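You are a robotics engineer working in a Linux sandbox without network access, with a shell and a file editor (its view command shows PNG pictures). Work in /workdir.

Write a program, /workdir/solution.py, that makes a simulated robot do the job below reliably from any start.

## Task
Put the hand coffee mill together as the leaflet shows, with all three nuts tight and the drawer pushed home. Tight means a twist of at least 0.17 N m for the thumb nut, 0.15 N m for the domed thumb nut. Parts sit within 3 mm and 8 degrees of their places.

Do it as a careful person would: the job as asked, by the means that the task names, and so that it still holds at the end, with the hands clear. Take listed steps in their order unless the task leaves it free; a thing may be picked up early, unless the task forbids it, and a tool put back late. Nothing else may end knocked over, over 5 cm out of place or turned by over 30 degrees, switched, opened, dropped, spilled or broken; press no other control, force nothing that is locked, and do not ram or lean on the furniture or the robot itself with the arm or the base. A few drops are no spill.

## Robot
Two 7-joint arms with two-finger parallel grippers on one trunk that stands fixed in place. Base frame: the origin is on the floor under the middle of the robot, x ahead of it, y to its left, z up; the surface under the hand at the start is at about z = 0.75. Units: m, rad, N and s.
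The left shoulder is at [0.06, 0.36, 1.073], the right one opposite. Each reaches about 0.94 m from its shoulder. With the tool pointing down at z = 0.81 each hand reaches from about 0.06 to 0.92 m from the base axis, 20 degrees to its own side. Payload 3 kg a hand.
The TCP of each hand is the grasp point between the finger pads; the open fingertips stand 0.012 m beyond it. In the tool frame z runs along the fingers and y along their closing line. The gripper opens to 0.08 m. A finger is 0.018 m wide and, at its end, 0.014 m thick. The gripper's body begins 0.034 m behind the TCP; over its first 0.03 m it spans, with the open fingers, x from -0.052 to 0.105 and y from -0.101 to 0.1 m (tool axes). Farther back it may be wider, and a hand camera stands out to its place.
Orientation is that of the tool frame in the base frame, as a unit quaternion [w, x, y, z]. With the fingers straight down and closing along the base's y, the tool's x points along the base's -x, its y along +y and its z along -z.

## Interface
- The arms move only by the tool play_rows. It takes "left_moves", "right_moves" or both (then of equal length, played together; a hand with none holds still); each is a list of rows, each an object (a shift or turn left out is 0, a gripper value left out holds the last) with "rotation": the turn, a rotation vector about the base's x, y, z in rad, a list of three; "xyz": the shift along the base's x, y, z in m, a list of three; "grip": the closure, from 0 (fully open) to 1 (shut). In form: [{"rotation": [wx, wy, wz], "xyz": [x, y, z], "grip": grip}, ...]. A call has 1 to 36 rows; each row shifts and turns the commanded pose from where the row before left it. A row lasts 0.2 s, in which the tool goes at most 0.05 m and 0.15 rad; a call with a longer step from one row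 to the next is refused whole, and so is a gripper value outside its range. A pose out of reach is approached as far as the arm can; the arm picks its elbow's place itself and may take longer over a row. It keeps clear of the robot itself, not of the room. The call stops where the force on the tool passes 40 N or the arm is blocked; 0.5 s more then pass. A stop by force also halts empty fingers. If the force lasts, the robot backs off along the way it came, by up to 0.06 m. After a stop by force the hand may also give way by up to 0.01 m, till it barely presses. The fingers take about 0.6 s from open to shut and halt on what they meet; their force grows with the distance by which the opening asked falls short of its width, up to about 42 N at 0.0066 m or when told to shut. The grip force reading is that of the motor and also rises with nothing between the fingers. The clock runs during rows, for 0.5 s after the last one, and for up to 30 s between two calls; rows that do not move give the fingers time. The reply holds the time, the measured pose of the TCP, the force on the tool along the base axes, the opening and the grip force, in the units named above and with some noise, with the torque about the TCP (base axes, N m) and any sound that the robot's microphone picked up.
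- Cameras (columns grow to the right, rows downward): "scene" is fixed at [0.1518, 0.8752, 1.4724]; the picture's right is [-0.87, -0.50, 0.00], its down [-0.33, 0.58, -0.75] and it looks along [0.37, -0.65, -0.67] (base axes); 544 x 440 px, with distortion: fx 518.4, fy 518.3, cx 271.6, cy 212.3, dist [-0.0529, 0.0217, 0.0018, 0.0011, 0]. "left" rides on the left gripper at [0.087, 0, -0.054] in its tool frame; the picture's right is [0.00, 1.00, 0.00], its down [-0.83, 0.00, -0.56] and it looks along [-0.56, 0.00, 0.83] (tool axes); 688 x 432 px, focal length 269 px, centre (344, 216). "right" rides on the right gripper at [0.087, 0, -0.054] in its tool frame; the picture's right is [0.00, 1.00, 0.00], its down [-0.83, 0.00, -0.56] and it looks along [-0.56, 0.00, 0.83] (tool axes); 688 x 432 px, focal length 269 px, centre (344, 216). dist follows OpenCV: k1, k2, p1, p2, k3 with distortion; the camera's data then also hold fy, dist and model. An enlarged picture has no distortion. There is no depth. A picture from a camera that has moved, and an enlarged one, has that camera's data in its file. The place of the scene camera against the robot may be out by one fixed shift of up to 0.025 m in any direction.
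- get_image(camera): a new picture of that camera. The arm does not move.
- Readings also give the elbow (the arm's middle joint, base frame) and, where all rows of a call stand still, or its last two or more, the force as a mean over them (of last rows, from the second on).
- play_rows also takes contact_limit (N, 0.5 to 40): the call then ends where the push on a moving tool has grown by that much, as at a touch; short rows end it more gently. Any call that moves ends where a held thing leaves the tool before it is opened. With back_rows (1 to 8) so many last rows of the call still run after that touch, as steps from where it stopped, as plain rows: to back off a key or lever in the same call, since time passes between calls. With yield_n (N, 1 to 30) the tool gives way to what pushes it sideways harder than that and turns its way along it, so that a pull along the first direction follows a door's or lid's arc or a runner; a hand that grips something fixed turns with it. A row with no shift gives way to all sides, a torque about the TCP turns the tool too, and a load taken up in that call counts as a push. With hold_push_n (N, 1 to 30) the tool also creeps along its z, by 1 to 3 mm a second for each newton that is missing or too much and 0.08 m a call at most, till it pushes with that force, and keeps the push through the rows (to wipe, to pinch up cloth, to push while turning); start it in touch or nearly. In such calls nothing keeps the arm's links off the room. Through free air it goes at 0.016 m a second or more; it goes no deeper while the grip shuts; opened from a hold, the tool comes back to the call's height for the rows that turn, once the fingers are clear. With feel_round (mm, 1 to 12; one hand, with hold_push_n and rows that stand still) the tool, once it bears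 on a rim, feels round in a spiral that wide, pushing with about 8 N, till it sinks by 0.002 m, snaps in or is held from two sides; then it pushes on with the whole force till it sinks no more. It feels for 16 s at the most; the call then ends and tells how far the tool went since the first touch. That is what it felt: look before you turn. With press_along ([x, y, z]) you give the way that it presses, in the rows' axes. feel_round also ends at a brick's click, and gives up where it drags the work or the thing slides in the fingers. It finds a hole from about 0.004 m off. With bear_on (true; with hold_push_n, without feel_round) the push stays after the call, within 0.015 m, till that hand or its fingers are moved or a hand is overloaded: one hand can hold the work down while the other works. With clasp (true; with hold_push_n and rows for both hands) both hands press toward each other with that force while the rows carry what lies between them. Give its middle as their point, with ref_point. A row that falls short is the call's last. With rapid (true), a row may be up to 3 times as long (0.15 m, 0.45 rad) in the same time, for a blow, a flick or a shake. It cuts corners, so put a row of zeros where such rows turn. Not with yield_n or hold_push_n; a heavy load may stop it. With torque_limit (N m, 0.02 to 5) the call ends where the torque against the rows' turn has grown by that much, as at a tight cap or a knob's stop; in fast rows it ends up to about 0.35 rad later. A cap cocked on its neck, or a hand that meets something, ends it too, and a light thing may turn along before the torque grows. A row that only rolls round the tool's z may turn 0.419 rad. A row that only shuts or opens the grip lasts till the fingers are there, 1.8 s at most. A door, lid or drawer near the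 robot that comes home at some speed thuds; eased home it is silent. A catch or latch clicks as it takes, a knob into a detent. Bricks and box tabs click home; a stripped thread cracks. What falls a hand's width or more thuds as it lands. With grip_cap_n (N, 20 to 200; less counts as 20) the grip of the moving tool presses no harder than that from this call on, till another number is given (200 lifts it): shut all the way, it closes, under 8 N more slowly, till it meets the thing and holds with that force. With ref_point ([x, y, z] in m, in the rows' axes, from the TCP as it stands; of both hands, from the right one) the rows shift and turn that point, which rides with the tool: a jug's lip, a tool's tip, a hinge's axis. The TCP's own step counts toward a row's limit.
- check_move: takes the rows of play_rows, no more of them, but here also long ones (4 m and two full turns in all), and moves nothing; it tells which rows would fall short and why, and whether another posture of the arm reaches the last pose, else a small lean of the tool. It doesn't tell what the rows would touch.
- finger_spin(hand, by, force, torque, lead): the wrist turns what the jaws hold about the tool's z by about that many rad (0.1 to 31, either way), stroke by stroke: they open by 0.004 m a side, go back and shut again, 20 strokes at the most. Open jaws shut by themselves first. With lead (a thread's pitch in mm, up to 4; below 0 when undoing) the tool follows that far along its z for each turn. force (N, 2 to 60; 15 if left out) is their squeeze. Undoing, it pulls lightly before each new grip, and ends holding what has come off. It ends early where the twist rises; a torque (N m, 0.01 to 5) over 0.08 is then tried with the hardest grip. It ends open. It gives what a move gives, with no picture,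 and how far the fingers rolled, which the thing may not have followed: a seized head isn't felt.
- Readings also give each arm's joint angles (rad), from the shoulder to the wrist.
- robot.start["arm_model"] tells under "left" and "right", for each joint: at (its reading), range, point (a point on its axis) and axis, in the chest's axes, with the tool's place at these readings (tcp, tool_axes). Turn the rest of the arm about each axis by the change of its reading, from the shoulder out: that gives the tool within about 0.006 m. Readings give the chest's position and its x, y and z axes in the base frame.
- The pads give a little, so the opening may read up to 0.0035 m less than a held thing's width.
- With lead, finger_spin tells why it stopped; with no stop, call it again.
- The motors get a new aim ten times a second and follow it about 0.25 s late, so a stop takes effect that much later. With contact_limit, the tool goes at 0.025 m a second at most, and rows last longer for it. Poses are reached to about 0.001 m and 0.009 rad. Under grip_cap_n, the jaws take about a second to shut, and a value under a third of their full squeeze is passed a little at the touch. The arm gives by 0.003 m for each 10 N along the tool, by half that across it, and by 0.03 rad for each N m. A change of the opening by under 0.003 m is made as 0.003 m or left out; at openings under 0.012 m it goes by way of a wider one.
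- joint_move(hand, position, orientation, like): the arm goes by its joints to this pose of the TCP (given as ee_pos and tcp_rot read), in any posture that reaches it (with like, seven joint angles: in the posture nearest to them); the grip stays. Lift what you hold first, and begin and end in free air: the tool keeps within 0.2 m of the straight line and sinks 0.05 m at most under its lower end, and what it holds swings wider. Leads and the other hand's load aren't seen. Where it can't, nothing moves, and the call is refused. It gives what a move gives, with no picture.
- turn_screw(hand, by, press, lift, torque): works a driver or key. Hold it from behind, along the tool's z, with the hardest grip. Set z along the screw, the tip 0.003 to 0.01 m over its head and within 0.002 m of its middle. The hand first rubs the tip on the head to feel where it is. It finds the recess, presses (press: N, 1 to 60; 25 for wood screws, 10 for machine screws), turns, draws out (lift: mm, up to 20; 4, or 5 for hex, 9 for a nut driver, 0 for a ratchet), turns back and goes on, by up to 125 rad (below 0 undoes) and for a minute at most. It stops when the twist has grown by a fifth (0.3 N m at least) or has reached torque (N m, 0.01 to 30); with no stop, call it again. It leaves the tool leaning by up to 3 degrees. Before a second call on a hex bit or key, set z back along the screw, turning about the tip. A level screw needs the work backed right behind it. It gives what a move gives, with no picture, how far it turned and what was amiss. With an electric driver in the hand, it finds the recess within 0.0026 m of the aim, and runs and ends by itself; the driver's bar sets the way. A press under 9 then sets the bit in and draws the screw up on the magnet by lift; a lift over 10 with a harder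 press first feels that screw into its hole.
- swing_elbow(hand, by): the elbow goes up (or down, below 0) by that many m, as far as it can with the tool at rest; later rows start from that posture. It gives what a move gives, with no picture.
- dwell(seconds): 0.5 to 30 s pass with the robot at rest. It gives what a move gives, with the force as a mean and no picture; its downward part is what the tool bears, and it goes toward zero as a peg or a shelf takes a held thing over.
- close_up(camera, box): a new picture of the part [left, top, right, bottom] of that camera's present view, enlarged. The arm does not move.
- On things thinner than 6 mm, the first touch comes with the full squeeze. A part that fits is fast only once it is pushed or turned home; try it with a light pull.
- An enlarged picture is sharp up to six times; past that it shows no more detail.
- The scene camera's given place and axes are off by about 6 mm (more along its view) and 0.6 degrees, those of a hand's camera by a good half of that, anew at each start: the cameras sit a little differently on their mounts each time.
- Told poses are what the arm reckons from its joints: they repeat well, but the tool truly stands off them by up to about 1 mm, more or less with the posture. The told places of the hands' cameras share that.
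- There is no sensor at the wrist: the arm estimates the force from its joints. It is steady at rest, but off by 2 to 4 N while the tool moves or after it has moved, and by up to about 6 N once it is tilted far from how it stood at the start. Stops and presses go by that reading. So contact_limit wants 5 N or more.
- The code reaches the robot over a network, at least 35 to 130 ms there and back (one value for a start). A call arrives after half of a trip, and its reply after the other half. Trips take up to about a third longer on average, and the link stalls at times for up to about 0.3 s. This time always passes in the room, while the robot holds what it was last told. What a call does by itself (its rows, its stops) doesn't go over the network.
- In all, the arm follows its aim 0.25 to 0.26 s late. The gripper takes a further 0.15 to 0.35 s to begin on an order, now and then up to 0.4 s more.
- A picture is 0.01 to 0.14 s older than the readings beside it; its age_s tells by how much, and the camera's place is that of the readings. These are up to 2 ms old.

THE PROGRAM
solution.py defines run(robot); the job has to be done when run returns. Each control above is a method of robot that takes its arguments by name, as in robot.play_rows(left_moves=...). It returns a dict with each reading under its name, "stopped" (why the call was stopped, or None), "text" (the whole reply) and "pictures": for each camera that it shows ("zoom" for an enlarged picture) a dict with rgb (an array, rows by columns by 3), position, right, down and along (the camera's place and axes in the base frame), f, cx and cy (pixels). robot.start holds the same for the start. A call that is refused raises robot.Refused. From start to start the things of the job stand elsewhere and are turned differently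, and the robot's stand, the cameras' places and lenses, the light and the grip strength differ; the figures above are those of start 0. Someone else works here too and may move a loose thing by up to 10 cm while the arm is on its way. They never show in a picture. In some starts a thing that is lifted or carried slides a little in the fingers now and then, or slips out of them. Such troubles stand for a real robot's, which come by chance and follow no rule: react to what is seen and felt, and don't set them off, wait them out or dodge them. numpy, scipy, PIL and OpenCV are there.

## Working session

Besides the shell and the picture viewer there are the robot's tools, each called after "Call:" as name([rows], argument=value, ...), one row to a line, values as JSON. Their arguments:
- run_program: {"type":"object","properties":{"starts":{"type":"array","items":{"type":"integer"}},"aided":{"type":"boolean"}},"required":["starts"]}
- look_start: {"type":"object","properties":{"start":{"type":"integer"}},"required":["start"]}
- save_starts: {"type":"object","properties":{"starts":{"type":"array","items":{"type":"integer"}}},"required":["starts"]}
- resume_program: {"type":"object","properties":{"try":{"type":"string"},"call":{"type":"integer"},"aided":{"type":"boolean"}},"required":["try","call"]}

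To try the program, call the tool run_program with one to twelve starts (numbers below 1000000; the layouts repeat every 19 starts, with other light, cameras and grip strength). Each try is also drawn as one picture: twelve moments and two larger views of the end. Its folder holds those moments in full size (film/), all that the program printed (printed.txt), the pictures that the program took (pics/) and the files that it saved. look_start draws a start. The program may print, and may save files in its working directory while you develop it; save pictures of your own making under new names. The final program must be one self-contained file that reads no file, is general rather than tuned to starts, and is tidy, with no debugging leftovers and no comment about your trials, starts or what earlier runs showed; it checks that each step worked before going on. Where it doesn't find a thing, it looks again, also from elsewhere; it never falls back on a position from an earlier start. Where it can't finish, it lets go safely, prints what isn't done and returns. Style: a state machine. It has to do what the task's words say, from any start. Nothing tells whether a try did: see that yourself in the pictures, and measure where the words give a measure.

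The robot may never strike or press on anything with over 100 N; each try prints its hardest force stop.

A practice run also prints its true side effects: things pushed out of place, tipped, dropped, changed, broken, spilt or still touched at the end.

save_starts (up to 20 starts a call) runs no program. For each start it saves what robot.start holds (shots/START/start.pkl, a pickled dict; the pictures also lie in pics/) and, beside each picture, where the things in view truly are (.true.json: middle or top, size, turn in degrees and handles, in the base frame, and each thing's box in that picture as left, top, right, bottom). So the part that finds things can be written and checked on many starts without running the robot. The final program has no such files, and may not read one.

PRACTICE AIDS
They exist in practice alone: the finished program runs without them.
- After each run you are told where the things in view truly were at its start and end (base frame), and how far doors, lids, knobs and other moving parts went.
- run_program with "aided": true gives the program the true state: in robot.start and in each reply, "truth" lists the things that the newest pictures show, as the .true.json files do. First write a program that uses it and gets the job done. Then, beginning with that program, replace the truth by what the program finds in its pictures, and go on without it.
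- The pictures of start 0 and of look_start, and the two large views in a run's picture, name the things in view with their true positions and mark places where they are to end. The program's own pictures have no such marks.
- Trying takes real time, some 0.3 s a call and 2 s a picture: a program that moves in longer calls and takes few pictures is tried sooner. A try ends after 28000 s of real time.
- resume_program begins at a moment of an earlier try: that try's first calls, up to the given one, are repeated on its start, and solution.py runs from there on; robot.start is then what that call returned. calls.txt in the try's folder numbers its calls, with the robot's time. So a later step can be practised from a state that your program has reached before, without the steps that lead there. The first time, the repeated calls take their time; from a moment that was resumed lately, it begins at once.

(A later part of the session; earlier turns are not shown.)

```bash
cd /workdir; cat dev/f_plan.py
```

```text
# --------------------------------------------------------------------------- planning

LEANS = (0, 0.3, -0.3, 0.55, -0.45, 0.8)
HOVER = 45 * MM             # how far over a grasp the hand stops to look
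RUN_UP = 12 * MM            # how far before the drawer's knob it begins its push
OUTLOOK = 90 * MM           # how far over that place it has both the drawer and the case in view
RISE, CLEAR = 20 * MM, 30 * MM      # how far it rises with a part that it has taken, and from one that it has let go
SKIM = 1.2 * MM             # how near the fingertips go to what a part lies on
LEAST_ROOM, AMPLE_ROOM = 3 * MM, 15 * MM
TO_TAKE, TO_LET_GO = 13 * MM, 9 * MM        # how much wider than a part the fingers open
SCREW_OPENING = 33 * MM
DRAWER_LANE = np.array([[(-48, -234, 5), (48, -64, 60)]]) * MM
FAIR_SWEEP, LEAST_SWEEP = 0.85, 0.3         # of one stroke on a nut, rad
# How the case may wander on the table while the nuts are tightened.
DRIFTS = [np.r_[6 * MM * shift, 0.07 * side * Z] for shift, side in ((X, 1), (-Y, 1), (Y, -1), (-X, -1))]
STAND_OFF = 0.1             # from how far the second hand comes in to stop the crank
KNOB_ROOM = 0.5             # and how far round the mill from the crank's knob it has to do so, rad

# A hand's hold on a part: the tool's pose in the part's axes, and the width between the fingers.
Hold = namedtuple("Hold", "arm part grip width")
# A part's way from a hold to a goal, which is its entry on the mill or else a place on the table.
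Move = namedtuple("Move", "hold goal fitting")


def lowest(shape, frame):
    return (shape.cloud @ frame[2, :3]).min() + frame[2, 3]


def grasps(part, frame, fitting):
    """The grips on a part that lies at a frame, as (cost, grip, width), the cheapest first."""
    found, floor = [], lowest(part.shape, frame) + SKIM
    for number, pinch in enumerate(part.pinches):
        if fitting and not pinch.fits:
            continue
        if pinch.closings is not None:
            closings = [frame[:3, :3] @ closing for closing in pinch.closings]
        elif abs(frame[2, 2]) > 0.95:
            closings = [frame[:3, :3] @ level(2 * math.pi * k / ROUND) for k in range(ROUND)]
        else:
            closings = [side * unit(np.cross(frame[:3, 2], Z)) for side in (-1, 1)]
        x, y, z = carry(frame, np.array(pinch.centre) * MM)
        for closing, lean, deeper in product(closings, LEANS, (0, 4)):
            tip = z - (pinch.depth + deeper) * MM
            if abs(closing[2]) < 0.3 and not (deeper and (tip < floor - 2 * MM or frame[2, 2] > 0.95)):
                tool = stance((x, y, max(tip, floor) + tip_drop(lean)), math.atan2(-closing[0], closing[1]), lean)
                found.append(((12 * abs(lean) + 0.5 * number) * MM, inverse(frame) @ tool, pinch.width * MM))
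    return sorted(found, key=lambda entry: entry[0])


def straddles(part, frame, tool, width):
    """Whether the open hand can come down over a part and close on nothing but the place meant."""
    cloud = carry(inverse(tool) @ frame, part.shape.cloud)
    return (gap_to_boxes(cloud, finger_boxes(width + 1.5 * MM), MM) > 0
            and gap_to_boxes(cloud, HULL, 4 * MM) > 2.5 * MM
            and all(gap_to_boxes(cloud - tool[2, :3] * rise, finger_boxes(min(width + TO_TAKE, SPAN)), MM) > 0.3 * MM
                    for rise in (0, 10 * MM, 25 * MM)))


def toppled(shape, rotation, axis):
    """How a shape that is let go in this orientation comes to lie, rolling about a level axis; None if in doubt."""
    angles = np.radians(np.arange(-120, 121, 2))
    ups = np.array([rotation.T @ turn(-axis * angle) @ Z for angle in angles])
    heights = -((shape.cloud - shape.cloud.mean(0)) @ ups.T).min(0)
    ends = []
    for i in (len(angles) // 2 - 2, len(angles) // 2 + 2):
        while 0 < i < len(angles) - 1 and min(heights[i - 1], heights[i + 1]) < heights[i]:
            i += 1 if heights[i + 1] < heights[i - 1] else -1
        ends.append(angles[i])
    return turn(axis * ends[0]) @ rotation if abs(ends[0] - ends[1]) < 0.05 else None


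def covered(points, cloud, margin):
    """Which points lie beside a cloud, seen from above, and not much higher than it."""
    near = cKDTree(cloud[:, :2]).query(points[:, :2], distance_upper_bound=margin)[0] < margin
    return near & (points[:, 2] < cloud[:, 2].max() + 0.06)


def longest_run(flags):
    """The start and the length of the longest run of true flags round a circle."""
    best = (0, 0)
    for start in range(len(flags)):
        length = next((k for k in range(len(flags)) if not flags[(start + k) % len(flags)]), len(flags))
        best = max(best, (length, start))
    return best[::-1]


class Bench:
    """What is known of the table top, and the ways that the arms can take over it."""

    def __init__(self, left, right):
        self.left, self.right = self.arms = left, right
        self.parts = mill_parts()
        self.case, self.spindle, self.ring, self.hopper, *self.nuts, self.collar, self.crank, self.dome, self.drawer = \
            self.parts
        self.bottles = []
        self.fixed = np.zeros((0, 3))       # everything on the table that is no part of the mill
        self.cruise = 0                     # the least height of a way, raised when a hand has met something unseen
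        self.kept_side = math.nan           # the side of the mill that the crank's knob has to leave free
        self.caution = 1                    # scales the margins, lowered when they leave no way

    def other(self, arm):
        return self.right if arm is self.left else self.left

    def bulk(self, part, frame):
        """A cloud over a part. Under the mounted crank it reaches down, as no hand can get past it to go there."""
        cloud = carry(frame, part.shape.cloud)
        drops = (0.04, 0.08) if part is self.crank and frame[2, 3] > TABLE + 0.14 else ()
        return np.vstack([cloud, *(cloud[::3] - Z * drop for drop in drops)])

    def cloud(self, *without):
        there = (part for part in self.parts if part.frame is not None and part not in without)
        return np.vstack([self.fixed, *(self.bulk(part, part.frame) for part in there)])

    def seen(self):
        return [part for part in self.parts + self.bottles if part.known]

    def loose(self):
        return [part for part in self.parts if part.known and not part.mounted and part is not self.case]

    def raise_skyline(self, points):
        """Takes those points of a relief for fixed things that lie on no known part."""
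        for part in self.seen():
            points = points[~covered(points, part.cloud, 20 * MM)]
        bottles = (carry(bottle.frame, bottle.shape.cloud * (1.2, 1.2, 1.03)) for bottle in self.bottles)
        self.fixed = np.vstack([skyline(points), *bottles])

    def note(self, part, frame):
        """Takes note of where a part lies; what was taken for a fixed thing there is that part."""
        if part is self.case:
            self.place_case(frame)
        part.frame, part.known = frame, True
        self.fixed = self.fixed[~covered(self.fixed, part.cloud, 12 * MM)]

    def place_case(self, frame):
        for part in self.parts:
            if part.mounted:
                part.frame = frame @ inverse(self.case.frame) @ part.frame
        self.case.frame = frame

    def entries(self, part):
        """The poses, all alike, in which a part can enter the mill."""
        first, count = self.case.frame @ part.entry, part.symmetry
        if part is self.crank:
            first, count = pose(first[:3, 3], yaw=yaw_of(self.spindle.frame)), 4
        return [first @ pose(yaw=2 * math.pi * k / count) for k in range(count)]

    def nearest_entry(self, part):
        return min(self.entries(part), key=lambda entry: np.linalg.norm(turn_between(part.frame, entry)))

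    def way(self, part):
        return self.case.frame[:3, :3] @ part.way

    def home(self, part):
        """The pose of a part that has been screwed or pushed on from its entry."""
        return shifted(self.case.frame @ part.entry, -self.way(part) * part.rest_of_way * MM)

    def on_way(self, part, frame):
        """The upright pose on a part's way into the mill that is nearest to a frame."""
        place, way = inverse(self.case.frame) @ frame, np.array(part.way)
        position = part.entry[:3, 3] + way * ((place - part.entry)[:3, 3] @ way)
        return self.case.frame @ pose(position, yaw=yaw_of(place))

    def admit(self, part):
        """Counts a part as mounted if it was seen at its entry or on its way home from there, and tells whether so."""
        place = inverse(self.case.frame) @ part.frame
        off, way = place[:3, 3] - part.entry[:3, 3], np.array(part.way)
        beside, short = (9 * MM, 50 * MM) if part is self.drawer else (3 * MM, part.slack + 1 * MM)
        part.mounted = bool(part.known and np.linalg.norm(np.cross(off, way)) < beside and tilt_of(place) < 0.2
                            and -(part.rest_of_way + 3) * MM < off @ way < short)
        if part.mounted:
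            part.done = not part.rest_of_way
            part.frame = shifted(self.on_way(part, part.frame), -self.way(part) * (off @ way if part.done else 0))
        return part.mounted

    # ---- taking and placing

    def ease(self, arm, tools, opening, cloud):
        """A score for the room and the reach of an arm along these tool poses; None if it lacks either."""
        gap, hand = room(tools[0], opening, cloud), carry(tools[0], [0 * Z, WRIST[1]])
        if gap < self.caution * LEAST_ROOM or np.hypot(*(hand - self.other(arm).parking[:3, 3]).T[:2]).min() < 0.27:
            return None
        slack = 0.6
        for tool in tools:
            joints = arm.solve(tool)
            if joints is None or arm.forearm_room(joints, cloud) < self.caution * AMPLE_ROOM:
                return None
            slack = min(slack, arm.slack(joints))
        lane = (tool for a, b in zip(tools, tools[1:]) for tool in between(a, b, stride=0.016))
        if any(room(tool, opening, cloud) < self.caution * LEAST_ROOM for tool in lane):
            return None
        return min(gap, AMPLE_ROOM) + 10 * MM * slack

    def taking(self, hold, frame, cloud):
        tool = frame @ hold.grip
        tried = any(apart(tool, other) < 5 * MM and np.allclose(tool, other, atol=0.2) for other in hold.part.spoilt)
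        if tried or not straddles(hold.part, frame, tool, hold.width):
            return None
        return self.ease(hold.arm, [tool, shifted(tool, Z * HOVER)], min(hold.width + TO_TAKE, SPAN), cloud)

    def holds(self, arms, part, cloud):
        """The holds in which these arms can take a part where it lies, each with its score."""
        for arm, (cost, grip, width) in product(arms, grasps(part, part.frame, False)):
            hold = Hold(arm, part, grip, width)
            ease = self.taking(hold, part.frame, cloud)
            if ease is not None:
                yield hold, ease - cost

    def landing(self, hold, cloud, scores):
        """The best entry for a held part, with its score; scores keeps what was worked out before."""
        back, best = self.way(hold.part) * hold.part.gates[0] * MM, (None, None)
        for entry in self.entries(hold.part):
            tool = entry @ hold.grip
            if tool[2, 2] > -0.1 or hold.part is self.crank and abs(wrap(yaw_of(entry) - self.kept_side)) < KNOB_ROOM + 0.1:
                continue
            key = (hold.arm.side, *np.round(tool[:3] * [30, 30, 30, 1000]).astype(int).flat)
            if key not in scores:
                tools = [shifted(tool, way) for way in (0 * Z, Z * CLEAR, back + Z * CLEAR, back)]
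                scores[key] = self.ease(hold.arm, tools, hold.width + TO_LET_GO, cloud)
            if scores[key] is not None and (best[0] is None or scores[key] > best[0]):
                best = scores[key], entry
        return best

    def direct(self, arm, part, frame, scores, any_will_do=False):
        """The best move that takes a part from a frame straight onto the mill, if there is one."""
        cloud, best = self.cloud(part), (-math.inf, None)
        for cost, grip, width in grasps(part, frame, True):
            if 2 * (AMPLE_ROOM + 6 * MM) - cost <= best[0] or (any_will_do and best[1]):
                break
            hold = Hold(arm, part, grip, width)
            there, entry = self.landing(hold, cloud, scores)
            here = None if there is None else self.taking(hold, frame, cloud)
            if here is not None:
                swing = abs(wrap(heading_of(entry @ grip) - heading_of(frame @ grip)))
                best = max(best, (here + there - cost - 0.3 * MM * swing, Move(hold, entry, True)), key=lambda e: e[0])
        return best[1]

    def free_spots(self, near, cloud):
        """A few places on the table, well apart, with much room about them and not far from a point."""
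        grid = np.array(list(product(np.arange(0.38, 0.72, 0.02), np.arange(-0.1, 0.66, 0.02))))
        gaps = cKDTree(cloud[:, :2]).query(grid)[0]
        spots = []
        for i in np.argsort(0.12 * np.linalg.norm(grid - near[:2], axis=1) - np.minimum(gaps, 0.16)):
            if len(spots) < 4 and all(np.linalg.norm(grid[i] - spot) > 0.09 for spot in spots):
                spots.append(grid[i])
        return spots

    @staticmethod
    def lay_down(hold):
        """The lean at which a held part is best put on the table, and how it then comes to lie at heading 0."""
        shape, up, best = hold.part.shape, hold.grip[2, :3], (math.inf, None, None)
        for lean in (math.atan2(up[0], -up[2]), *np.arange(-0.59, 1.2, 0.07)):
            tool = stance((0, 0, 0), 0, lean)
            frame = tool @ inverse(hold.grip)
            drop = max(lowest(shape, frame) - underside(tool), 0)
            lying = toppled(shape, frame[:3, :3], Y) if drop < 12 * MM and abs(lean) < 1.2 else None
            if lying is not None:
                tilt = math.acos(np.clip(abs(lying[2, 2]) if hold.part.reversible else lying[2, 2], -1, 1))
                fall = np.linalg.norm(turn_between(frame, lying))
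                cost = tilt + 0.4 * fall + 3 * max(fall - 0.7, 0) + drop / (20 * MM) + 0.6 * max(abs(lean) - 0.9, 0)
                best = min(best, (cost, lean, lying), key=lambda entry: entry[0])
        return best

    def set_downs(self, hold, spots, cloud, heading):
        """Places on the table for a held part, as (its pose when let go, its pose at rest)."""
        _, lean, lying = self.lay_down(hold)
        shape = hold.part.shape
        for spot, swing in product(spots if lean is not None else (), sorted(np.arange(-6, 6) * math.pi / 6, key=abs)):
            poses = []
            for frame in (stance((0, 0, 0), 0, lean) @ inverse(hold.grip), pose(rotation=lying)):
                frame = pose(yaw=heading + swing) @ frame
                poses.append(shifted(frame, [*spot - hold.part.middle(frame)[:2], TABLE - lowest(shape, frame)]))
            poses[0] = shifted(poses[0], Z * max(TABLE - underside(poses[0] @ hold.grip), 0))
< truncated lines 275-287 >
                    return Move(hold, goal, False)
        return None

    def rights(self, hold):
        """Whether a part can be put down from a hold a good deal more upright than it lies."""
        lying = self.lay_down(hold)[2]
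        return lying is not None and tilt_of(lying) < tilt_of(hold.part.frame) - 0.5

    def aside(self, part, *spared):
        """A move that takes a loose part to a free place, away from the spared clouds too."""
        cloud = self.cloud(part)
        spots = self.free_spots(part.middle(), np.vstack([self.cloud(), *spared]))
        for hold, _ in self.holds(self.arms, part, cloud):
            for goal, _ in self.set_downs(hold, spots, np.vstack([cloud, *spared]), heading_of(part.frame @ hold.grip)):
                return Move(hold, goal, False)
        return None

    def built(self, part):
        """A cloud over the fixed things and over the mill as it will stand when a part's turn comes."""
        frame, earlier = self.case.frame, self.parts[1:self.parts.index(part)]
        near = self.fixed[np.linalg.norm(self.fixed - frame[:3, 3], axis=1) < 0.7]
        places = [(one, frame @ one.entry) for one in earlier]
        if part is self.dome:
            places += [(self.crank, frame @ self.crank.entry @ pose(yaw=k * math.pi / 4)) for k in range(1, 8)]
        return np.vstack([near, self.case.cloud, *(self.bulk(*place) for place in places)])

    def barred(self, part, stage):
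        """Whether the mill, built up to a stage, keeps both hands from a part where it lies."""
        return (apart(part.frame, self.case.frame) < 0.3 and not any(self.holds(self.arms, part, self.built(stage)))
                and any(self.holds(self.arms, part, self.fixed)))

    def moves(self, part):
        """Moves that bring a part nearer to its place, the better kinds first; None for a kind that has none."""
        def nearer(lying):
            return (tilt_of(lying) < tilt_of(part.frame) - 0.5
                    or any(self.direct(arm, part, lying, scores, True) for arm in self.arms))

        def rightable(lying):
            return any(self.taking(hold, lying, cloud) for hold in righting)

        loose, cloud, scores = [other for other in self.loose() if other is not part], self.cloud(part), {}
        if part in (self.spindle, self.hopper):
            yield from (self.aside(other) for other in loose if self.barred(other, other))
        yield from (self.direct(arm, part, part.frame, scores) for arm in self.arms)
        yield from (self.staged(arm, part, nearer) for arm in self.arms)
        if tilt_of(part.frame) > 0.5:
            holds = (Hold(arm, part, *grasp[1:]) for arm in self.arms for grasp in grasps(part, part.frame, False))
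            righting = [hold for hold in holds if self.rights(hold)]
            yield from (self.staged(arm, part, rightable) for arm in self.arms)
        for other in sorted(loose, key=lambda other: np.linalg.norm(other.middle() - part.middle())):
            if min(np.linalg.norm(other.middle() - one.middle()) for one in (part, self.case)) < 0.2:
                yield self.aside(other)

    def shoves(self, part):
        """Strokes of the shut fingers, as (arm, start, end), that push a part's upper half: toward a free place,
        across its length, and so as to tip it onto its foot."""
        own, cloud = part.cloud, self.cloud(part)
        foot, top = own[:, 2].min(), own[:, 2].max()
        aim = np.array([*own[own[:, 2] > (foot + top) / 2, :2].mean(0), (foot + top) / 2 - 2 * MM])
        wish = 0.04 * unit(np.array([*self.free_spots(aim, cloud)[0], aim[2]]) - aim) - (top - foot) * part.frame[:3, 2]
        length, beside = (0.045 if foot < TABLE + 0.02 else 0.02), cKDTree(cloud[cloud[:, 2] > foot + 5 * MM])
        for way in sorted(map(level, np.arange(16) * math.pi / 8), key=lambda way: -way @ wish - np.ptp(own @ np.cross(Z, way))):
            gaps = [beside.query(own + way * share * length)[0].min() for share in (0, 0.5, 1)]
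            if min(gaps) < min(gaps[0] - 1 * MM, 10 * MM):
                continue
            for lean, arm, heading in product(LEANS, self.arms, np.arange(12) * math.pi / 6):
                tool = stance(aim + Z * tip_drop(lean), heading, lean)
                starts = (shifted(tool, -way * back) for back in np.arange(0.012, 0.13, 0.004))
                start = next((one for one in starts if room(one, 0, own, 1) > 4 * MM), None)
                if start is not None:
                    end = shifted(start, way * (length + 5 * MM))
                    if (self.ease(arm, [start, shifted(start, Z * HOVER)], 0, np.vstack([cloud, own]))
                            and self.ease(arm, [start, end, shifted(end, Z * HOVER)], 0, cloud)):
                        yield arm, start, end

    # ---- screwing and pushing

    @staticmethod
    def screw_tool(part, position, heading):
        pinch = part.pinches[0]
        return stance(position + Z * ((pinch.centre[2] - pinch.depth) * MM + tip_drop(0)), heading)

    def window(self, part, cloud, need=6 * MM):
        """The heading at which a stroke on a nut begins, and how far it can go from there."""
        home, step, flags, need = self.home(part)[:3, 3], 2 * math.pi / 42, [], self.caution * need
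        for k in range(42):
            tool = self.screw_tool(part, home, -k * step)
            joints = self.left.solve(tool) if room(tool, SCREW_OPENING, cloud) > need else None
            flags.append(joints is not None and self.left.forearm_room(joints, cloud) > 0.7 * need)
        start, length = longest_run(flags)
        sweep = min((length - 1) * step, 1.8)
        return -(start + (length - 1) / 2) * step + sweep / 2, sweep

    def brakes(self, cloud, least=FAIR_SWEEP):
        """Poses in which the right hand's shut fingers stand in the way of the crank's knob, each with its side
        of the mill and the domed nut's window beside that hand."""
        centre = carry(self.case.frame, Z * 0.168)
        towards = self.right.bearing(centre) + math.pi
        for aside, lean in product((0, 0.3, -0.3, 0.6, -0.6, 0.9, -0.9, 1.2), (-1.0, -1.2, -0.8)):
            side = towards + aside
            tool = stance(centre + 0.085 * level(side) + Z * tip_drop(lean), side + math.pi, lean)
            if self.ease(self.right, [tool, tool @ pose(-Z * STAND_OFF)], 0, cloud):
                other = self.right.cloud(tool, self.right.solve(tool), 0)
                other = other[other[:, 2] > centre[2] + 0.02]
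                start, sweep = self.window(self.dome, np.vstack([cloud, other]), 22 * MM)
                if sweep > least:
                    yield tool, side, start, sweep

    def pusher(self, cloud):
        """An arm, and the pose in which its shut fingers touch the knob of the drawer when that is home."""
        knob = self.home(self.drawer) @ pose(DRAWER_KNOB)
        back = self.way(self.drawer) * (self.drawer.rest_of_way * MM + RUN_UP)
        for arm, lean in product((self.left, self.right), (-0.45, 0.85)):
            tool = stance((0, 0, 0), -math.copysign(math.pi / 2, lean), lean)
            tool = knob @ shifted(tool, -carry(tool, (math.copysign(9.3, lean) * MM, 0, 12 * MM)))
            if self.ease(arm, [tool, shifted(tool, back), shifted(tool, back + Z * OUTLOOK)], 0, cloud):
                return arm, tool
        return None

    # ---- the case's place

    def can_land(self, part):
        """Whether some hold on the upright part would bring it onto the mill when its turn comes."""
        cloud, upright, scores = self.built(part), pose(Z * TABLE), {}
        return any(self.landing(Hold(arm, part, grip, width), cloud, scores)[0] for arm in self.arms
                   for _, grip, width in grasps(part, upright, True) if straddles(part, upright, upright @ grip, width))

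    def workable(self, frame, *leaving):
        """Whether every later step has room and is within reach with the case at this frame, once some parts are
        leaving its way."""
        if gap_to_boxes(carry(inverse(frame), self.fixed), DRAWER_LANE) < 4 * MM:
            return False
        before, self.case.frame = self.case.frame, frame
        answer = (all(self.window(nut, self.built(nut))[1] > FAIR_SWEEP for nut in self.nuts)
                  and self.pusher(self.built(self.drawer)) and any(self.brakes(self.built(self.crank)))
                  and all(self.can_land(part) for part in (self.drawer, self.ring, self.hopper))
                  and not any(self.barred(part, self.spindle) for part in self.loose() if part not in leaving))
        self.case.frame = before
        return bool(answer)

    def roomy(self, frame, margin, *leaving):
        """Whether the case's place stays workable however the case may wander, with this margin."""
        return all(self.workable(nudged(frame, margin * drift), *leaving) for drift in (np.zeros(6), *DRIFTS))

    def shunts(self):
        """Places to which the bare case can go without passing over a fixed thing, each with the loose parts that
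        lie in its way; the least troublesome first."""
        start, loose = self.case.frame, self.loose()
        outline = self.case.shape.cloud[self.case.shape.cloud[:, 2] == 0]
        outline = outline[np.abs(outline).max(1) > 0.07][::2]
        clouds = [self.fixed, *(part.cloud for part in loose)]
        owners = np.repeat(np.arange(len(clouds) + 1), [*map(len, clouds), 1])
        tree, found = cKDTree(np.vstack(clouds)[:, :2]), []
        for x, y, swing in product(*start[:2, 3, None] + np.arange(-0.3, 0.31, 0.03), np.radians(range(-180, 180, 15))):
            if x > 0.38 and 0 < y < 0.5:
                goal = pose((x, y, TABLE), yaw=yaw_of(start) + swing)
                cost = apart(start, goal) + 0.06 * abs(swing)
                swept = np.vstack([carry(frame, outline) for frame in between(start, goal, swing, 0.015)])[:, :2]
                met = {*owners[tree.query(swept, distance_upper_bound=8 * MM)[1]],
                       *owners[tree.query(swept[-len(outline):], distance_upper_bound=22 * MM)[1]]}
                if 0 not in met:
                    in_way = [part for i, part in enumerate(loose) if i + 1 in met]
                    found.append((cost + 0.15 * len(in_way), goal, in_way))
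        return [entry[1:] for entry in sorted(found, key=lambda entry: entry[0])]

    def relocation(self):
        """The next move that serves to bring the bare case to a workable place."""
        case, cloud = self.case, self.cloud(self.case)
        holds = [hold for hold, _ in islice(self.holds([self.left], case, cloud), 8)]
        for goal, in_way in self.shunts():
            if not self.roomy(goal, 1.3, *in_way):
                continue
            for hold in holds:
                tool = goal @ hold.grip
                if self.ease(self.left, [tool, shifted(tool, Z * HOVER)], hold.width + TO_LET_GO, cloud):
                    lane = (carry(frame, case.shape.cloud) for frame in between(case.frame, goal))
                    move = self.aside(in_way[0], *lane) if in_way else Move(hold, goal, False)
                    if move:
                        return move
                    break
        return None

    # ---- ways through the air

    def viewpoints(self, arm, target, radius, heading, leans):
        """Tool poses near a heading whose camera has the ball of this radius round a target in plain sight."""
        cloud = self.cloud()
        around = cloud[np.linalg.norm(cloud - target, axis=1) > radius + 0.02]
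        for aside, lean in product(sorted(np.arange(-8, 8) * math.pi / 8, key=abs), leans):
            for distance in 1.2 * radius + np.array([0.15, 0.21, 0.28]):
                tool = stance((0, 0, 0), heading + aside, lean)
                tool = shifted(tool, target - carry(tool @ CAMERA, Z * distance))
                if (gap_to_rod(around, target, (tool @ CAMERA)[:3, 3], 4 * MM) > 0
                        and room(tool, SPAN, cloud, 1) > 22 * MM and self.ease(arm, [tool], SPAN, cloud)):
                    yield tool
                    break

    def path(self, arm, course, opening, cloud, hold):
        """A course, raised so that it leads a hand over everything; a load is kept low."""
        def clear(tool):
            if room(tool, opening, cloud, 1) < (AMPLE_ROOM if hold else 22 * MM):
                return False
            if hold is None:
                return tool[2, 3] > TABLE + 0.035
            frame, shape = tool @ inverse(hold.grip), hold.part.shape
            return (lowest(shape, frame) > TABLE + 12 * MM
                    and gap_to_boxes(carry(inverse(frame), cloud), shape.bounds[None]) > 12 * MM)

        start, *_, goal = poses = [arm.tool, *course]
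        heights = [max(min(start[2, 3], goal[2, 3]) if hold else tool[2, 3], self.cruise) for tool in poses]
        for i, tool in enumerate(poses):
            while heights[i] < TABLE + 0.5 and not clear(shifted(tool, Z * (heights[i] - tool[2, 3]))):
                heights[i] += 0.008
        heights = np.array([max(heights[max(i - 1, 0):i + 2]) for i in range(len(poses))])
        heights[[0, -1]] = np.maximum(heights[[0, -1]], (start[2, 3], goal[2, 3]))
        heights = np.minimum(np.maximum.accumulate(heights), np.maximum.accumulate(heights[::-1])[::-1])
        raised = [arm.within_reach(shifted(tool, Z * (z - tool[2, 3])), start, goal) for tool, z in zip(poses, heights)]
        way = [start]
        for tool in (*raised, goal):
            if not np.allclose(tool, way[-1], atol=1e-5):
                way += between(way[-1], tool, stride=0.045 if len(way) > 1 else 0.02)
        return way[1:]

    def round_hopper(self, arm, goal):
        """A tool pose beside the mill, if the straight way to a goal leads over the hopper's open bowl."""
        centre, (start, end) = self.case.frame[:3, 3] * (1, 1, 0), (tool[:3, 3] * (1, 1, 0) for tool in (arm.tool, goal))
        if gap_to_rod(centre[None], start, end, 0.06) > 0:
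            return []
        out = unit(end - centre)
        side = unit(np.cross(Z, out) * (np.cross(Z, out) @ (start - centre)))
        beside = pose(centre + 0.12 * side + 0.03 * out + Z * (goal[2, 3] + HOVER), goal[:3, :3])
        return [beside] if self.ease(arm, [beside], SCREW_OPENING, self.cloud(*self.nuts)) else []

    def route(self, arm, goal, righted, opening, cloud, hold):
        """A path that the arm can follow in a good posture, turning either way round; None if there is none."""
        short = wrap(heading_of(goal) - heading_of(arm.tool))
        for swing in (short, short - math.copysign(2 * math.pi, short)):
            course = arm.course(goal, swing, righted)
            if arm.track(course):
                way = self.path(arm, course, opening, cloud, hold)
                track = arm.track(way)
                if (track and arm.droop(track[-1]) < 0.7 and abs(track[-1][2]) < 1.1
                        and all(arm.forearm_room(joints, cloud) > 0 for joints in track[::2])):
                    return way
        return None
```

```bash
cd /workdir; cat dev/g_crew.py
```

```text
# --------------------------------------------------------------------------- getting about and looking

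# Where the left camera looks down on the table from: its place, and the hand's heading and lean.
STATIONS = [*(((0.5, y, 1.2), 0, 0.46) for y in (0.55, 0.27, 0)),
            *(((0.75, y, 1.2), 0.9 * y - 3.1, 0.6) for y in (0, 0.28, 0.56))]
PERCHES = (LID + 1, LID + 14, LID + 40)     # the heights at which a fallen part may lie on the mill, mm
TABLE_TOP = np.array([[0.2, -0.3], [1.0, 0.85]])

# How far a pose may be out along and about the base's axes, by what is known of it.
LYING = (0.005, 0.005, 0.001, 0.003, 0.003, 0.08)
ANYHOW = (0.003, 0.003, 0.003, 0.04, 0.04, 0.04)
ROUGHLY = (0.006, 0.006, 0.003, 0.12, 0.12, 0.2)
SEATED = (0.001, 0.001, 0.002, 0.03, 0.03, 0.04)
ON_AXIS = (0.0004, 0.0004, 0.003, 0.01, 0.01, 0.04)
MOUNT = (0.004, 0.004, 0.004, 0.006, 0.006, 0.006)
SAGS = (0.12, 0.27)             # the angles by which a part may well have given way in the fingers
DISTINCT = 0.24                 # see distinctness
SEEN, PLAIN = 0.45, 0.62        # the share of its edges by which a part counts as found, and as found beyond doubt


class NoWay(Setback):
    """An arm cannot get to where it was to go."""


def upright(frame):
    return pose((*frame[:2, 3], TABLE), yaw=yaw_of(frame))


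def distinctness(shape, views, frame):
    """How much better the views bear out a shape at a frame than just beside it; one view alone counts for less."""
    beside = [support(laid([shape], views, shifted(frame, 5 * MM * level(angle)))) for angle in (0.4, 2.5, 4.6)]
    showing = sum(view.shows(carry(frame, shape.points[::9])).mean() > 0.3 for view in views)
    return (support(laid([shape], views, frame)) - np.mean(beside)) * min(showing / 2, 1)


def best_turn(shape, views, frame, most):
    """The frame turned about its z, by no more than so much, if the views plainly favour that; else the frame."""
    turns = [frame @ pose(yaw=angle) for angle in np.linspace(-most, most, 145)]
    scores = [(matches(laid([shape], views, one), 0.3 * MM) - 0.3).sum() for one in turns]
    return turns[np.argmax(scores)] if max(scores) > max(*scores[69:76], 0) + 10 else frame


def swung(frame, grip, angles):
    """A part's frame, swung either way by these angles about the line between the pads that grip it."""
    tool = frame @ grip
    return [pivoted(frame, carry(tool, Z * 7 * MM), tool[:3, 1] * angle * side) for angle in angles for side in (1, -1)]


def tint_factor(part, views, frame, white):
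    """How well the colour at a frame suits a part, from 0 to 1, in the view where it does so best."""
    if part.tint is None:
        return 1
    tints = [tint for tint in (view.tint(part.shape, frame, white) for view in views) if tint is not None]
    return max((math.exp(-(np.linalg.norm(tint - part.tint) / 0.45) ** 4) for tint in tints), default=0)


class Crew:
    """The two arms at the bench: how they get about, and how they find and measure the parts."""

    def __init__(self, robot):
        self.bench = Bench(Arm(robot, "left"), Arm(robot, "right"))
        self.hold = None
        self.opening, self.square, self.ears = opening_shape(), square_shape(), ears_shape()

    # ---- getting about

    def travel(self, arm, goal, opening=None):
        """Takes an arm over everything to a goal: as it is, or with the hand righted, or after a change of posture."""
        hold = self.hold if self.hold and self.hold.arm is arm else None
        other, width = self.bench.other(arm), max(arm.opening, opening or 0)
        cloud = np.vstack([self.bench.cloud(hold and hold.part), other.cloud(other.tool, other.joints, other.opening)])
        for anew, righted in product((False, True), repeat=2):
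            if anew and not righted and arm.solve(arm.aloft(goal)) is not None:
                arm.follow(self.bench.path(arm, arm.course(arm.aloft(arm.tool), 0), width, cloud, hold))
                arm.change_posture(arm.aloft(goal))
            way = self.bench.route(arm, goal, righted, width, cloud, hold)
            if way is None:
                continue
            try:
                arm.follow(way, opening)
            except Blocked:
                self.bench.cruise = min(max(self.bench.cruise, arm.tool[2, 3]) + 0.05, TABLE + 0.35)
                raise
            arm.raise_elbow()
            if apart(arm.tool, goal) < 8 * MM:
                return
            if apart(arm.tool, goal) < 0.06:
                break
        raise NoWay(f"the {arm.side} arm finds no way")

    def park(self, arm):
        if apart(arm.tool, arm.parking) > 0.02:
            self.travel(arm, arm.parking)

    def call_in(self, arm):
        """Makes an arm ready for close work."""
        self.park(self.bench.other(arm))
        if not arm.calibrated:
            self.calibrate(arm, self.circle_case(arm), [self.bench.case.frame])

    # ---- pictures

    def screened(self, view):
        view.screens[1:] = [(part.shape, part.frame) for part in self.bench.seen()]
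        return view

    def look(self, arm, part=None, margin=9 * MM):
        """A view from where the hand is, enlarged round a part if one is given."""
        if self.hold:
            self.hold.part.frame = self.hold.arm.tool @ inverse(self.hold.grip)
        return self.screened(arm.look(part and part.corners(margin)))

    def look_from(self, arm, tools, part=None):
        """A view from the first of these tool poses that the arm gets to; None if there is none."""
        for tool in islice(tools, 3):
            with suppress(NoWay, Refused):
                self.travel(arm, tool, SPAN)
                return self.look(arm, part, 15 * MM)
        return None

    def tour(self, steps):
        """For each station, the views from these steps beside it."""
        arm, groups = self.bench.left, []
        self.park(self.bench.right)
        for place, heading, lean in STATIONS:
            tool = stance((0, 0, 0), heading, lean)
            tool = shifted(tool, place - (tool @ CAMERA)[:3, 3])
            groups.append([self.look_from(arm, [shifted(tool, step)]) for step in steps])
        return [group for group in groups if all(group)]

    # ---- the case

    def circle_case(self, arm):
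        """Close views of the case from each side that the arm can reach."""
        case, views = self.bench.case, []
        bearing = arm.bearing(case.frame[:3, 3])
        asides = sorted(wrap(yaw_of(case.frame) - bearing + k * math.pi / 2 - 0.7 * arm.handed) for k in range(4))
        for aside in asides[::int(arm.handed)]:
            heading = bearing + aside + 0.7 * arm.handed
            tools = self.bench.viewpoints(arm, carry(case.frame, Z * 0.07), 0.11, heading, (-0.3, 0, 0.3))
            views.append(self.look_from(arm, tools, case))
        return [view for view in views if view]

    def calibrate(self, arm, views, guesses, reach=0.012):
        """Works out together how a camera sits on its hand and where the case stands, near one of some guesses."""
        case = self.bench.case

        def fit(guess):
            def place(numbers):
                frame, mount = nudged(guess, numbers[:6]), nudged(arm.mount, numbers[6:])
                return [(view, case.shape, inverse(view.told @ mount) @ frame) for view in views]

            numbers, met = adjust(place, np.zeros(12), (0.01, 0.01, 0.0005, 0.001, 0.001, 0.05, *MOUNT), reach)
            return met, nudged(guess, numbers[:6]), nudged(arm.mount, numbers[6:])

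        fits = [fit(upright(guess)) for guess in guesses if len(views) > 1]
        met, frame, mount = max(fits, key=lambda entry: entry[0], default=(0, None, None))
        if met < SEEN:
            case.known = False
            raise Setback("the case is not to be seen")
        arm.mount, arm.calibrated = mount, True
        self.bench.note(case, frame)
        for view in views:
            view.camera = view.told @ mount

    def orient_case(self, views):
        """Of the bare case's four sides, finds the one with the drawer's opening."""
        case = self.bench.case
        if self.bench.spindle.mounted:
            return
        frames = [case.frame @ pose(yaw=k * math.pi / 2) for k in range(4)]
        tops = [support(laid([case.shape], views, frame)) for frame in frames[:2]]
        fronts = frames[int(np.argmax(tops))::2]
        self.bench.note(case, max(fronts, key=lambda frame: (matches(laid([self.opening], views, frame)) - 0.3).sum()))

    def face_case(self, arm, heading):
        """Measures the case with the hand turned about as it will be for its work there."""
        target = carry(self.bench.case.frame, Z * 0.07)
        if self.look_from(arm, self.bench.viewpoints(arm, target, 0.11, heading, (-0.3, 0))):
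            self.sight_case(arm)

    def sight_case(self, arm):
        """Measures the case afresh from where the hand is."""
        case, shapes = self.bench.case, [self.bench.case.shape, self.opening]
        view = self.look(arm, case)
        guess = shifted(upright(case.frame), Z * np.clip(case.frame[2, 3] - TABLE, -1.5 * MM, 1.5 * MM))
        for reach in (3 * MM, 12 * MM):
            frame, met = locate(shapes, [view], guess, LYING, reach)
            if met > SEEN:
                self.bench.place_case(frame)
                return
        case.known = False
        raise Setback("the case is not where it was seen")

    def sight_square(self, arm):
        """Measures where the spindle's upper end stands and, if its square is in plain sight, how that is turned;
        tells whether it is."""
        spindle = self.bench.spindle
        guess = pose(carry(self.bench.case.frame @ spindle.entry, Z * SQUARE * MM), yaw=yaw_of(spindle.frame))
        view = self.screened(arm.look(guess[:3, 3] + 0.018 * np.vstack([np.eye(3), -np.eye(3)])))
        view.screens = [screen for screen in view.screens if screen[0] is not spindle.shape]
        fits = [locate([self.square], [view], guess @ pose(yaw=yaw), (0.002, 0.002, 0.0003, 0, 0, 0.3), 4 * MM)
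                for yaw in np.radians((0, 22, 45, 67))]
        frame, met = max(fits, key=lambda fit: fit[1])
        plain = met > PLAIN and view.shows(carry(frame, list(product(*self.square.boxes[0].T)))).mean() > 0.7
        if met > SEEN:
            spindle.frame = pose(frame[:3, 3] - Z * SQUARE * MM, yaw=yaw_of(frame if plain else guess))
        return plain

    # ---- the other parts

    def fit(self, part, views, guess, leeway, reach):
        """Locates a part. The lugs alone show how the ring burr is turned, so they are looked for all round."""
        frame, met = locate([part.shape], views, guess, leeway, reach)
        if part is self.bench.ring:
            turned = best_turn(self.ears, views, frame, math.pi / 2)
            if turned is not frame:
                return locate([part.shape], views, turned, leeway, reach)
        return frame, met

    def match(self, part, view, guesses, leeway, reaches, least=SEEN):
        """Gives a part the pose near some guesses that a view bears out best, and tells whether there is one."""
        best = least
        for reach, guess in product(reaches, guesses):
            frame, met = self.fit(part, [view], guess, np.array(leeway) * reach / reaches[0], reach)
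            if met > best:
                part.frame, best = frame, met
            if met > PLAIN:
                break
        return best > least

    def sight(self, arm, part, leeway, near=(), far=()):
        """Measures a part afresh from where the hand is; it may have come to one of some near or far frames."""
        return (self.match(part, self.look(arm, part), [part.frame, *near], leeway, (4 * MM, 10 * MM))
                or bool(far) and self.match(part, self.look(arm), far, ROUGHLY, (8 * MM,), (SEEN + PLAIN) / 2))

    def sight_crank(self, arm):
        """Measures how the mounted crank is turned, if enough of it is in sight."""
        crank = self.bench.crank
        view = self.look(arm, crank, 25 * MM)
        frame, met = locate([crank.shape], [view], best_turn(crank.shape, [view], crank.frame, 0.5),
                            (0.0005, 0.0005, 0.001, 0.01, 0.01, 0.05), 4 * MM)
        if met > SEEN:
            crank.frame = frame

    def gauge(self):
        """Measures how the held part sits between the fingers, and tells whether it could."""
        arm, part, grip, _ = self.hold
        frame = arm.tool @ inverse(grip)
        seen = self.sight(arm, part, ANYHOW, swung(frame, grip, SAGS), swung(frame, grip, np.arange(0.5, 1.9, 0.25)))
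        self.hold = self.hold._replace(grip=inverse(part.frame) @ arm.tool)
        return seen

    def spot(self, part, views, places, most=8):
        """Where views from afar may show a part, as (score, frame), the likeliest first.

        Each place is a way of lying, the height of a surface and an area on it.
        """
        def rated(score, frame):
            return score * tint_factor(part, views, frame, self.bench.left.white), frame

        def free(frame):
            solid = carry(frame, part.shape.cloud[::7])
            taller = self.bench.fixed[self.bench.fixed[:, 2] > solid[:, 2].max() + 0.06]
            return ((taken.query(solid[solid[:, 2] > solid[:, 2].min() + 6 * MM])[0] < 3 * MM).mean() < 0.2
                    and (np.linalg.norm((taller - part.middle(frame))[:, :2], axis=1) > 8 * MM).all())

        taken = cKDTree(np.vstack([np.zeros((1, 3)), *(one.cloud for one in self.bench.seen())]))
        views = [self.screened(view) for view in views]
        found, frames = [rated(*entry) for place in places for entry in scan(views, *place) if free(entry[1])], []
        for _, frame in sorted(found, key=lambda entry: -entry[0]):
            if not any(apart(frame, one) < 8 * MM and np.allclose(frame, one, atol=0.3) for one in frames):
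                frames.append(frame)
            if len(frames) == most:
                break
        leeway = LYING if all(height == TABLE for _, height, _ in places) else ROUGHLY
        fits = filter(free, (locate([part.shape], views, frame, leeway, 6 * MM)[0] for frame in frames))
        return sorted((rated(distinctness(part.shape, views, frame), frame) for frame in fits), key=lambda entry: -entry[0])

    def make_out(self, part, views, guesses):
        """The pose near some guesses that close views bear out best, and how well; the part may lie in another way."""
        def merit(frame):
            met = matches(laid([part.shape], views, frame))
            return (met - (0.25 if tilt_of(frame) < 0.1 else 0.3)).sum() - 1e3 * (lowest(part.shape, frame) < TABLE - 4 * MM)

        def best_of(frames):
            return max((self.fit(part, views, frame, ROUGHLY, 8 * MM) for frame in frames), key=lambda fit: merit(fit[0]))

        frame, met = best_of(guesses)
        if met < PLAIN or tilt_of(frame) > 0.1:
            area = part.middle(guesses[0])[:2] + [[-0.024], [0.024]]
            rivals = self.spot(part, views, [(rest, lowest(part.shape, guesses[0]), area) for rest in part.rests], 5)
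            frame, met = best_of([frame, *(one for _, one in rivals)])
        for _ in range(2):
            if met < PLAIN:
                axes = [*frame[:3, :3].T, *-frame[:3, :3].T]
                frame, met = best_of([frame, *(pivoted(frame, part.middle(frame), 0.25 * axis) for axis in axes)])
        return frame, met * (lowest(part.shape, frame) > TABLE - 4 * MM)

    def stands(self, part, frame):
        """An arm that can look closely at a part at a frame, and its viewpoints on two sides of it."""
        target, radius = part.middle(frame), np.ptp(part.shape.bounds, axis=0).max() / 2
        for arm in self.bench.arms:
            headings = arm.bearing(target) + np.array([0.7, -0.9]) * -arm.handed
            sides = [list(islice(self.bench.viewpoints(arm, target, radius, one, (0, 0.3)), 3)) for one in headings]
            if all(sides):
                return arm, sides
        return None

    def examine(self, part, *guesses):
        """Looks closely whether a part lies near some guesses, and takes note of it if so; None if no arm can."""
        arm, sides = self.stands(part, guesses[0]) or (None, None)
        if arm is None:
            return None
        self.call_in(arm)
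        last, part.frame = part.frame, guesses[0]
        views = [view for view in (self.look_from(arm, tools, part) for tools in sides) if view]
        frame, met = self.make_out(part, views, guesses) if views else (None, 0)
        part.frame = last
        if met > PLAIN or met > SEEN and len(views) > 1 and met * tint_factor(part, views, frame, arm.white) > SEEN:
            self.bench.note(part, frame)
        return part.known

    def confirm(self, part, spots):
        """Examines the likeliest spots, those last that have been in vain before, till one holds the part."""
        def tries(frame):
            return sum(np.linalg.norm((part.middle(frame) - place)[:2]) < 15 * MM for place in part.in_vain)

        frames, looks = [frame for score, frame in spots if score > DISTINCT / 2], 0
        while frames and looks < 3 and not part.known:
            frame = frames.pop(int(np.argmin([tries(one) for one in frames])))
            looks += self.examine(part, frame) is not None
            part.in_vain = () if part.known else (*part.in_vain, part.middle(frame))
        return part.known

    def search(self, part, views, area):
        """Looks for a part in these views, lying in any way on the table or on the mill."""
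        spots = self.spot(part, views, [(rest, TABLE, area) for rest in part.rests], 14)
        if part is not self.bench.drawer:
            top = self.bench.case.frame[:2, 3] + [[-0.096], [0.096]]
            spots += self.spot(part, views, [(rest, TABLE + one * MM, top) for rest in part.rests for one in PERCHES], 14)
        return self.confirm(part, sorted(spots, key=lambda entry: -entry[0]))

    def search_near(self, part):
        """Looks for a part round the place where it was last."""
        arm, last = self.bench.left, np.array([*part.middle()[:2], TABLE])
        self.call_in(arm)
        views = self.circle_case(arm) if np.linalg.norm(last - self.bench.case.frame[:3, 3]) < 0.14 else []
        for aside, lean in ((0.6, 0.45), (-2.4, 0.6)):
            tool = stance((0, 0, 0), arm.bearing(last) + aside, lean)
            tools = (shifted(tool, last + Z * 0.36 - back * level(arm.bearing(last)) - (tool @ CAMERA)[:3, 3])
                     for back in np.arange(0, 0.3, 0.04))
            views.append(self.look_from(arm, (one for one in tools if self.bench.ease(arm, [one], SPAN, self.bench.cloud()))))
        return self.search(part, [view for view in views if view], last[:2] + [[-0.216], [0.216]])

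    def search_entry(self, part):
        """Looks for a part on its way into the mill, if that is where it was last."""
        entry, way = self.bench.nearest_entry(part), self.bench.way(part)
        off = (part.frame - entry)[:3, 3] * (1, 1, 0)
        return (np.linalg.norm(np.cross(off, way)) < 0.025 and np.linalg.norm(off) < 0.07
                and self.examine(part, *(shifted(entry, way * (off @ way + step * MM)) for step in (0, 10, -10, 20))))

    def spot_case(self, far):
        """Finds the case in views from the stations."""
        arm, case = self.bench.left, self.bench.case
        mill = [part for part in self.bench.parts if part.mounted]
        for part in (case, *mill):
            part.known = False
        groups = [far] if arm.calibrated else [far[:len(far) // 2], far[len(far) // 2:]]    # alike in their errors
        spots = sorted((spot for group in groups for spot in self.spot(case, group, [(case.rests[0], TABLE, TABLE_TOP)], 5)),
                       key=lambda entry: -entry[0])
        for part in mill:
            part.known = True
        if not arm.calibrated:
            self.calibrate(arm, far, [frame for _, frame in spots[:4]])
        elif spots and spots[0][0] > DISTINCT / 2:
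            frame, yaw = spots[0][1], yaw_of(case.frame)
            self.bench.note(case, pose(frame[:3, 3], yaw=yaw + wrap(yaw_of(frame) - yaw, math.pi / 2)))
        self.orient_case(far)

    def measure_case(self, far):
        """Measures the case, and the left camera with it, in views from the stations and in close ones."""
        views = [*map(self.screened, far), *self.circle_case(self.bench.left)]
        self.calibrate(self.bench.left, views, [self.bench.case.frame], 6 * MM)
        self.orient_case(views)

    def find_bottles(self, views):
        """Their smooth sides show poorly in a relief, so they are looked for by their shape."""
        bottle, found = Part("bottle", bottle_shape(), 4, None, []), self.bench.bottles
        for score, frame in self.spot(bottle, views, [(bottle.rests[0], TABLE, TABLE_TOP)], 14):
            if score > DISTINCT / 2 and all(apart(frame, other.frame) > 0.045 for other in found):
                found.append(replace(bottle, shape=bottle_shape(), frame=frame, known=True))

    def survey(self):
        """Finds the parts, the largest first, and the relief of everything else on the table."""
        def reliefs():
            for view in (view for group in groups for view in group):
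                view.camera = view.told @ bench.left.mount
            return np.vstack([relief(group) for group in groups])

        bench, groups = self.bench, self.tour((0 * X, -0.07 * X, 0.07 * Y))
        firsts = [group[0] for group in groups]
        self.spot_case(firsts)
        bench.raise_skyline(reliefs())
        self.measure_case(firsts)
        points = reliefs()
        bench.bottles.clear()
        bench.raise_skyline(points)
        wanted = [part for part in (bench.drawer, bench.hopper, bench.crank, bench.ring, bench.spindle, bench.collar,
                                    *bench.nuts, bench.dome) if not part.known]
        for part in wanted:
            spots, part.frame = self.spot(part, firsts, [(part.rests[0], TABLE, TABLE_TOP)]), None
            if spots and spots[0][0] > DISTINCT:
                bench.note(part, spots[0][1])
        self.find_bottles(firsts)
        bench.raise_skyline(points)
        for part in wanted:
            if not part.known:
                self.confirm(part, self.spot(part, firsts, [(part.rests[0], TABLE, TABLE_TOP)]))
        bench.raise_skyline(points)
```

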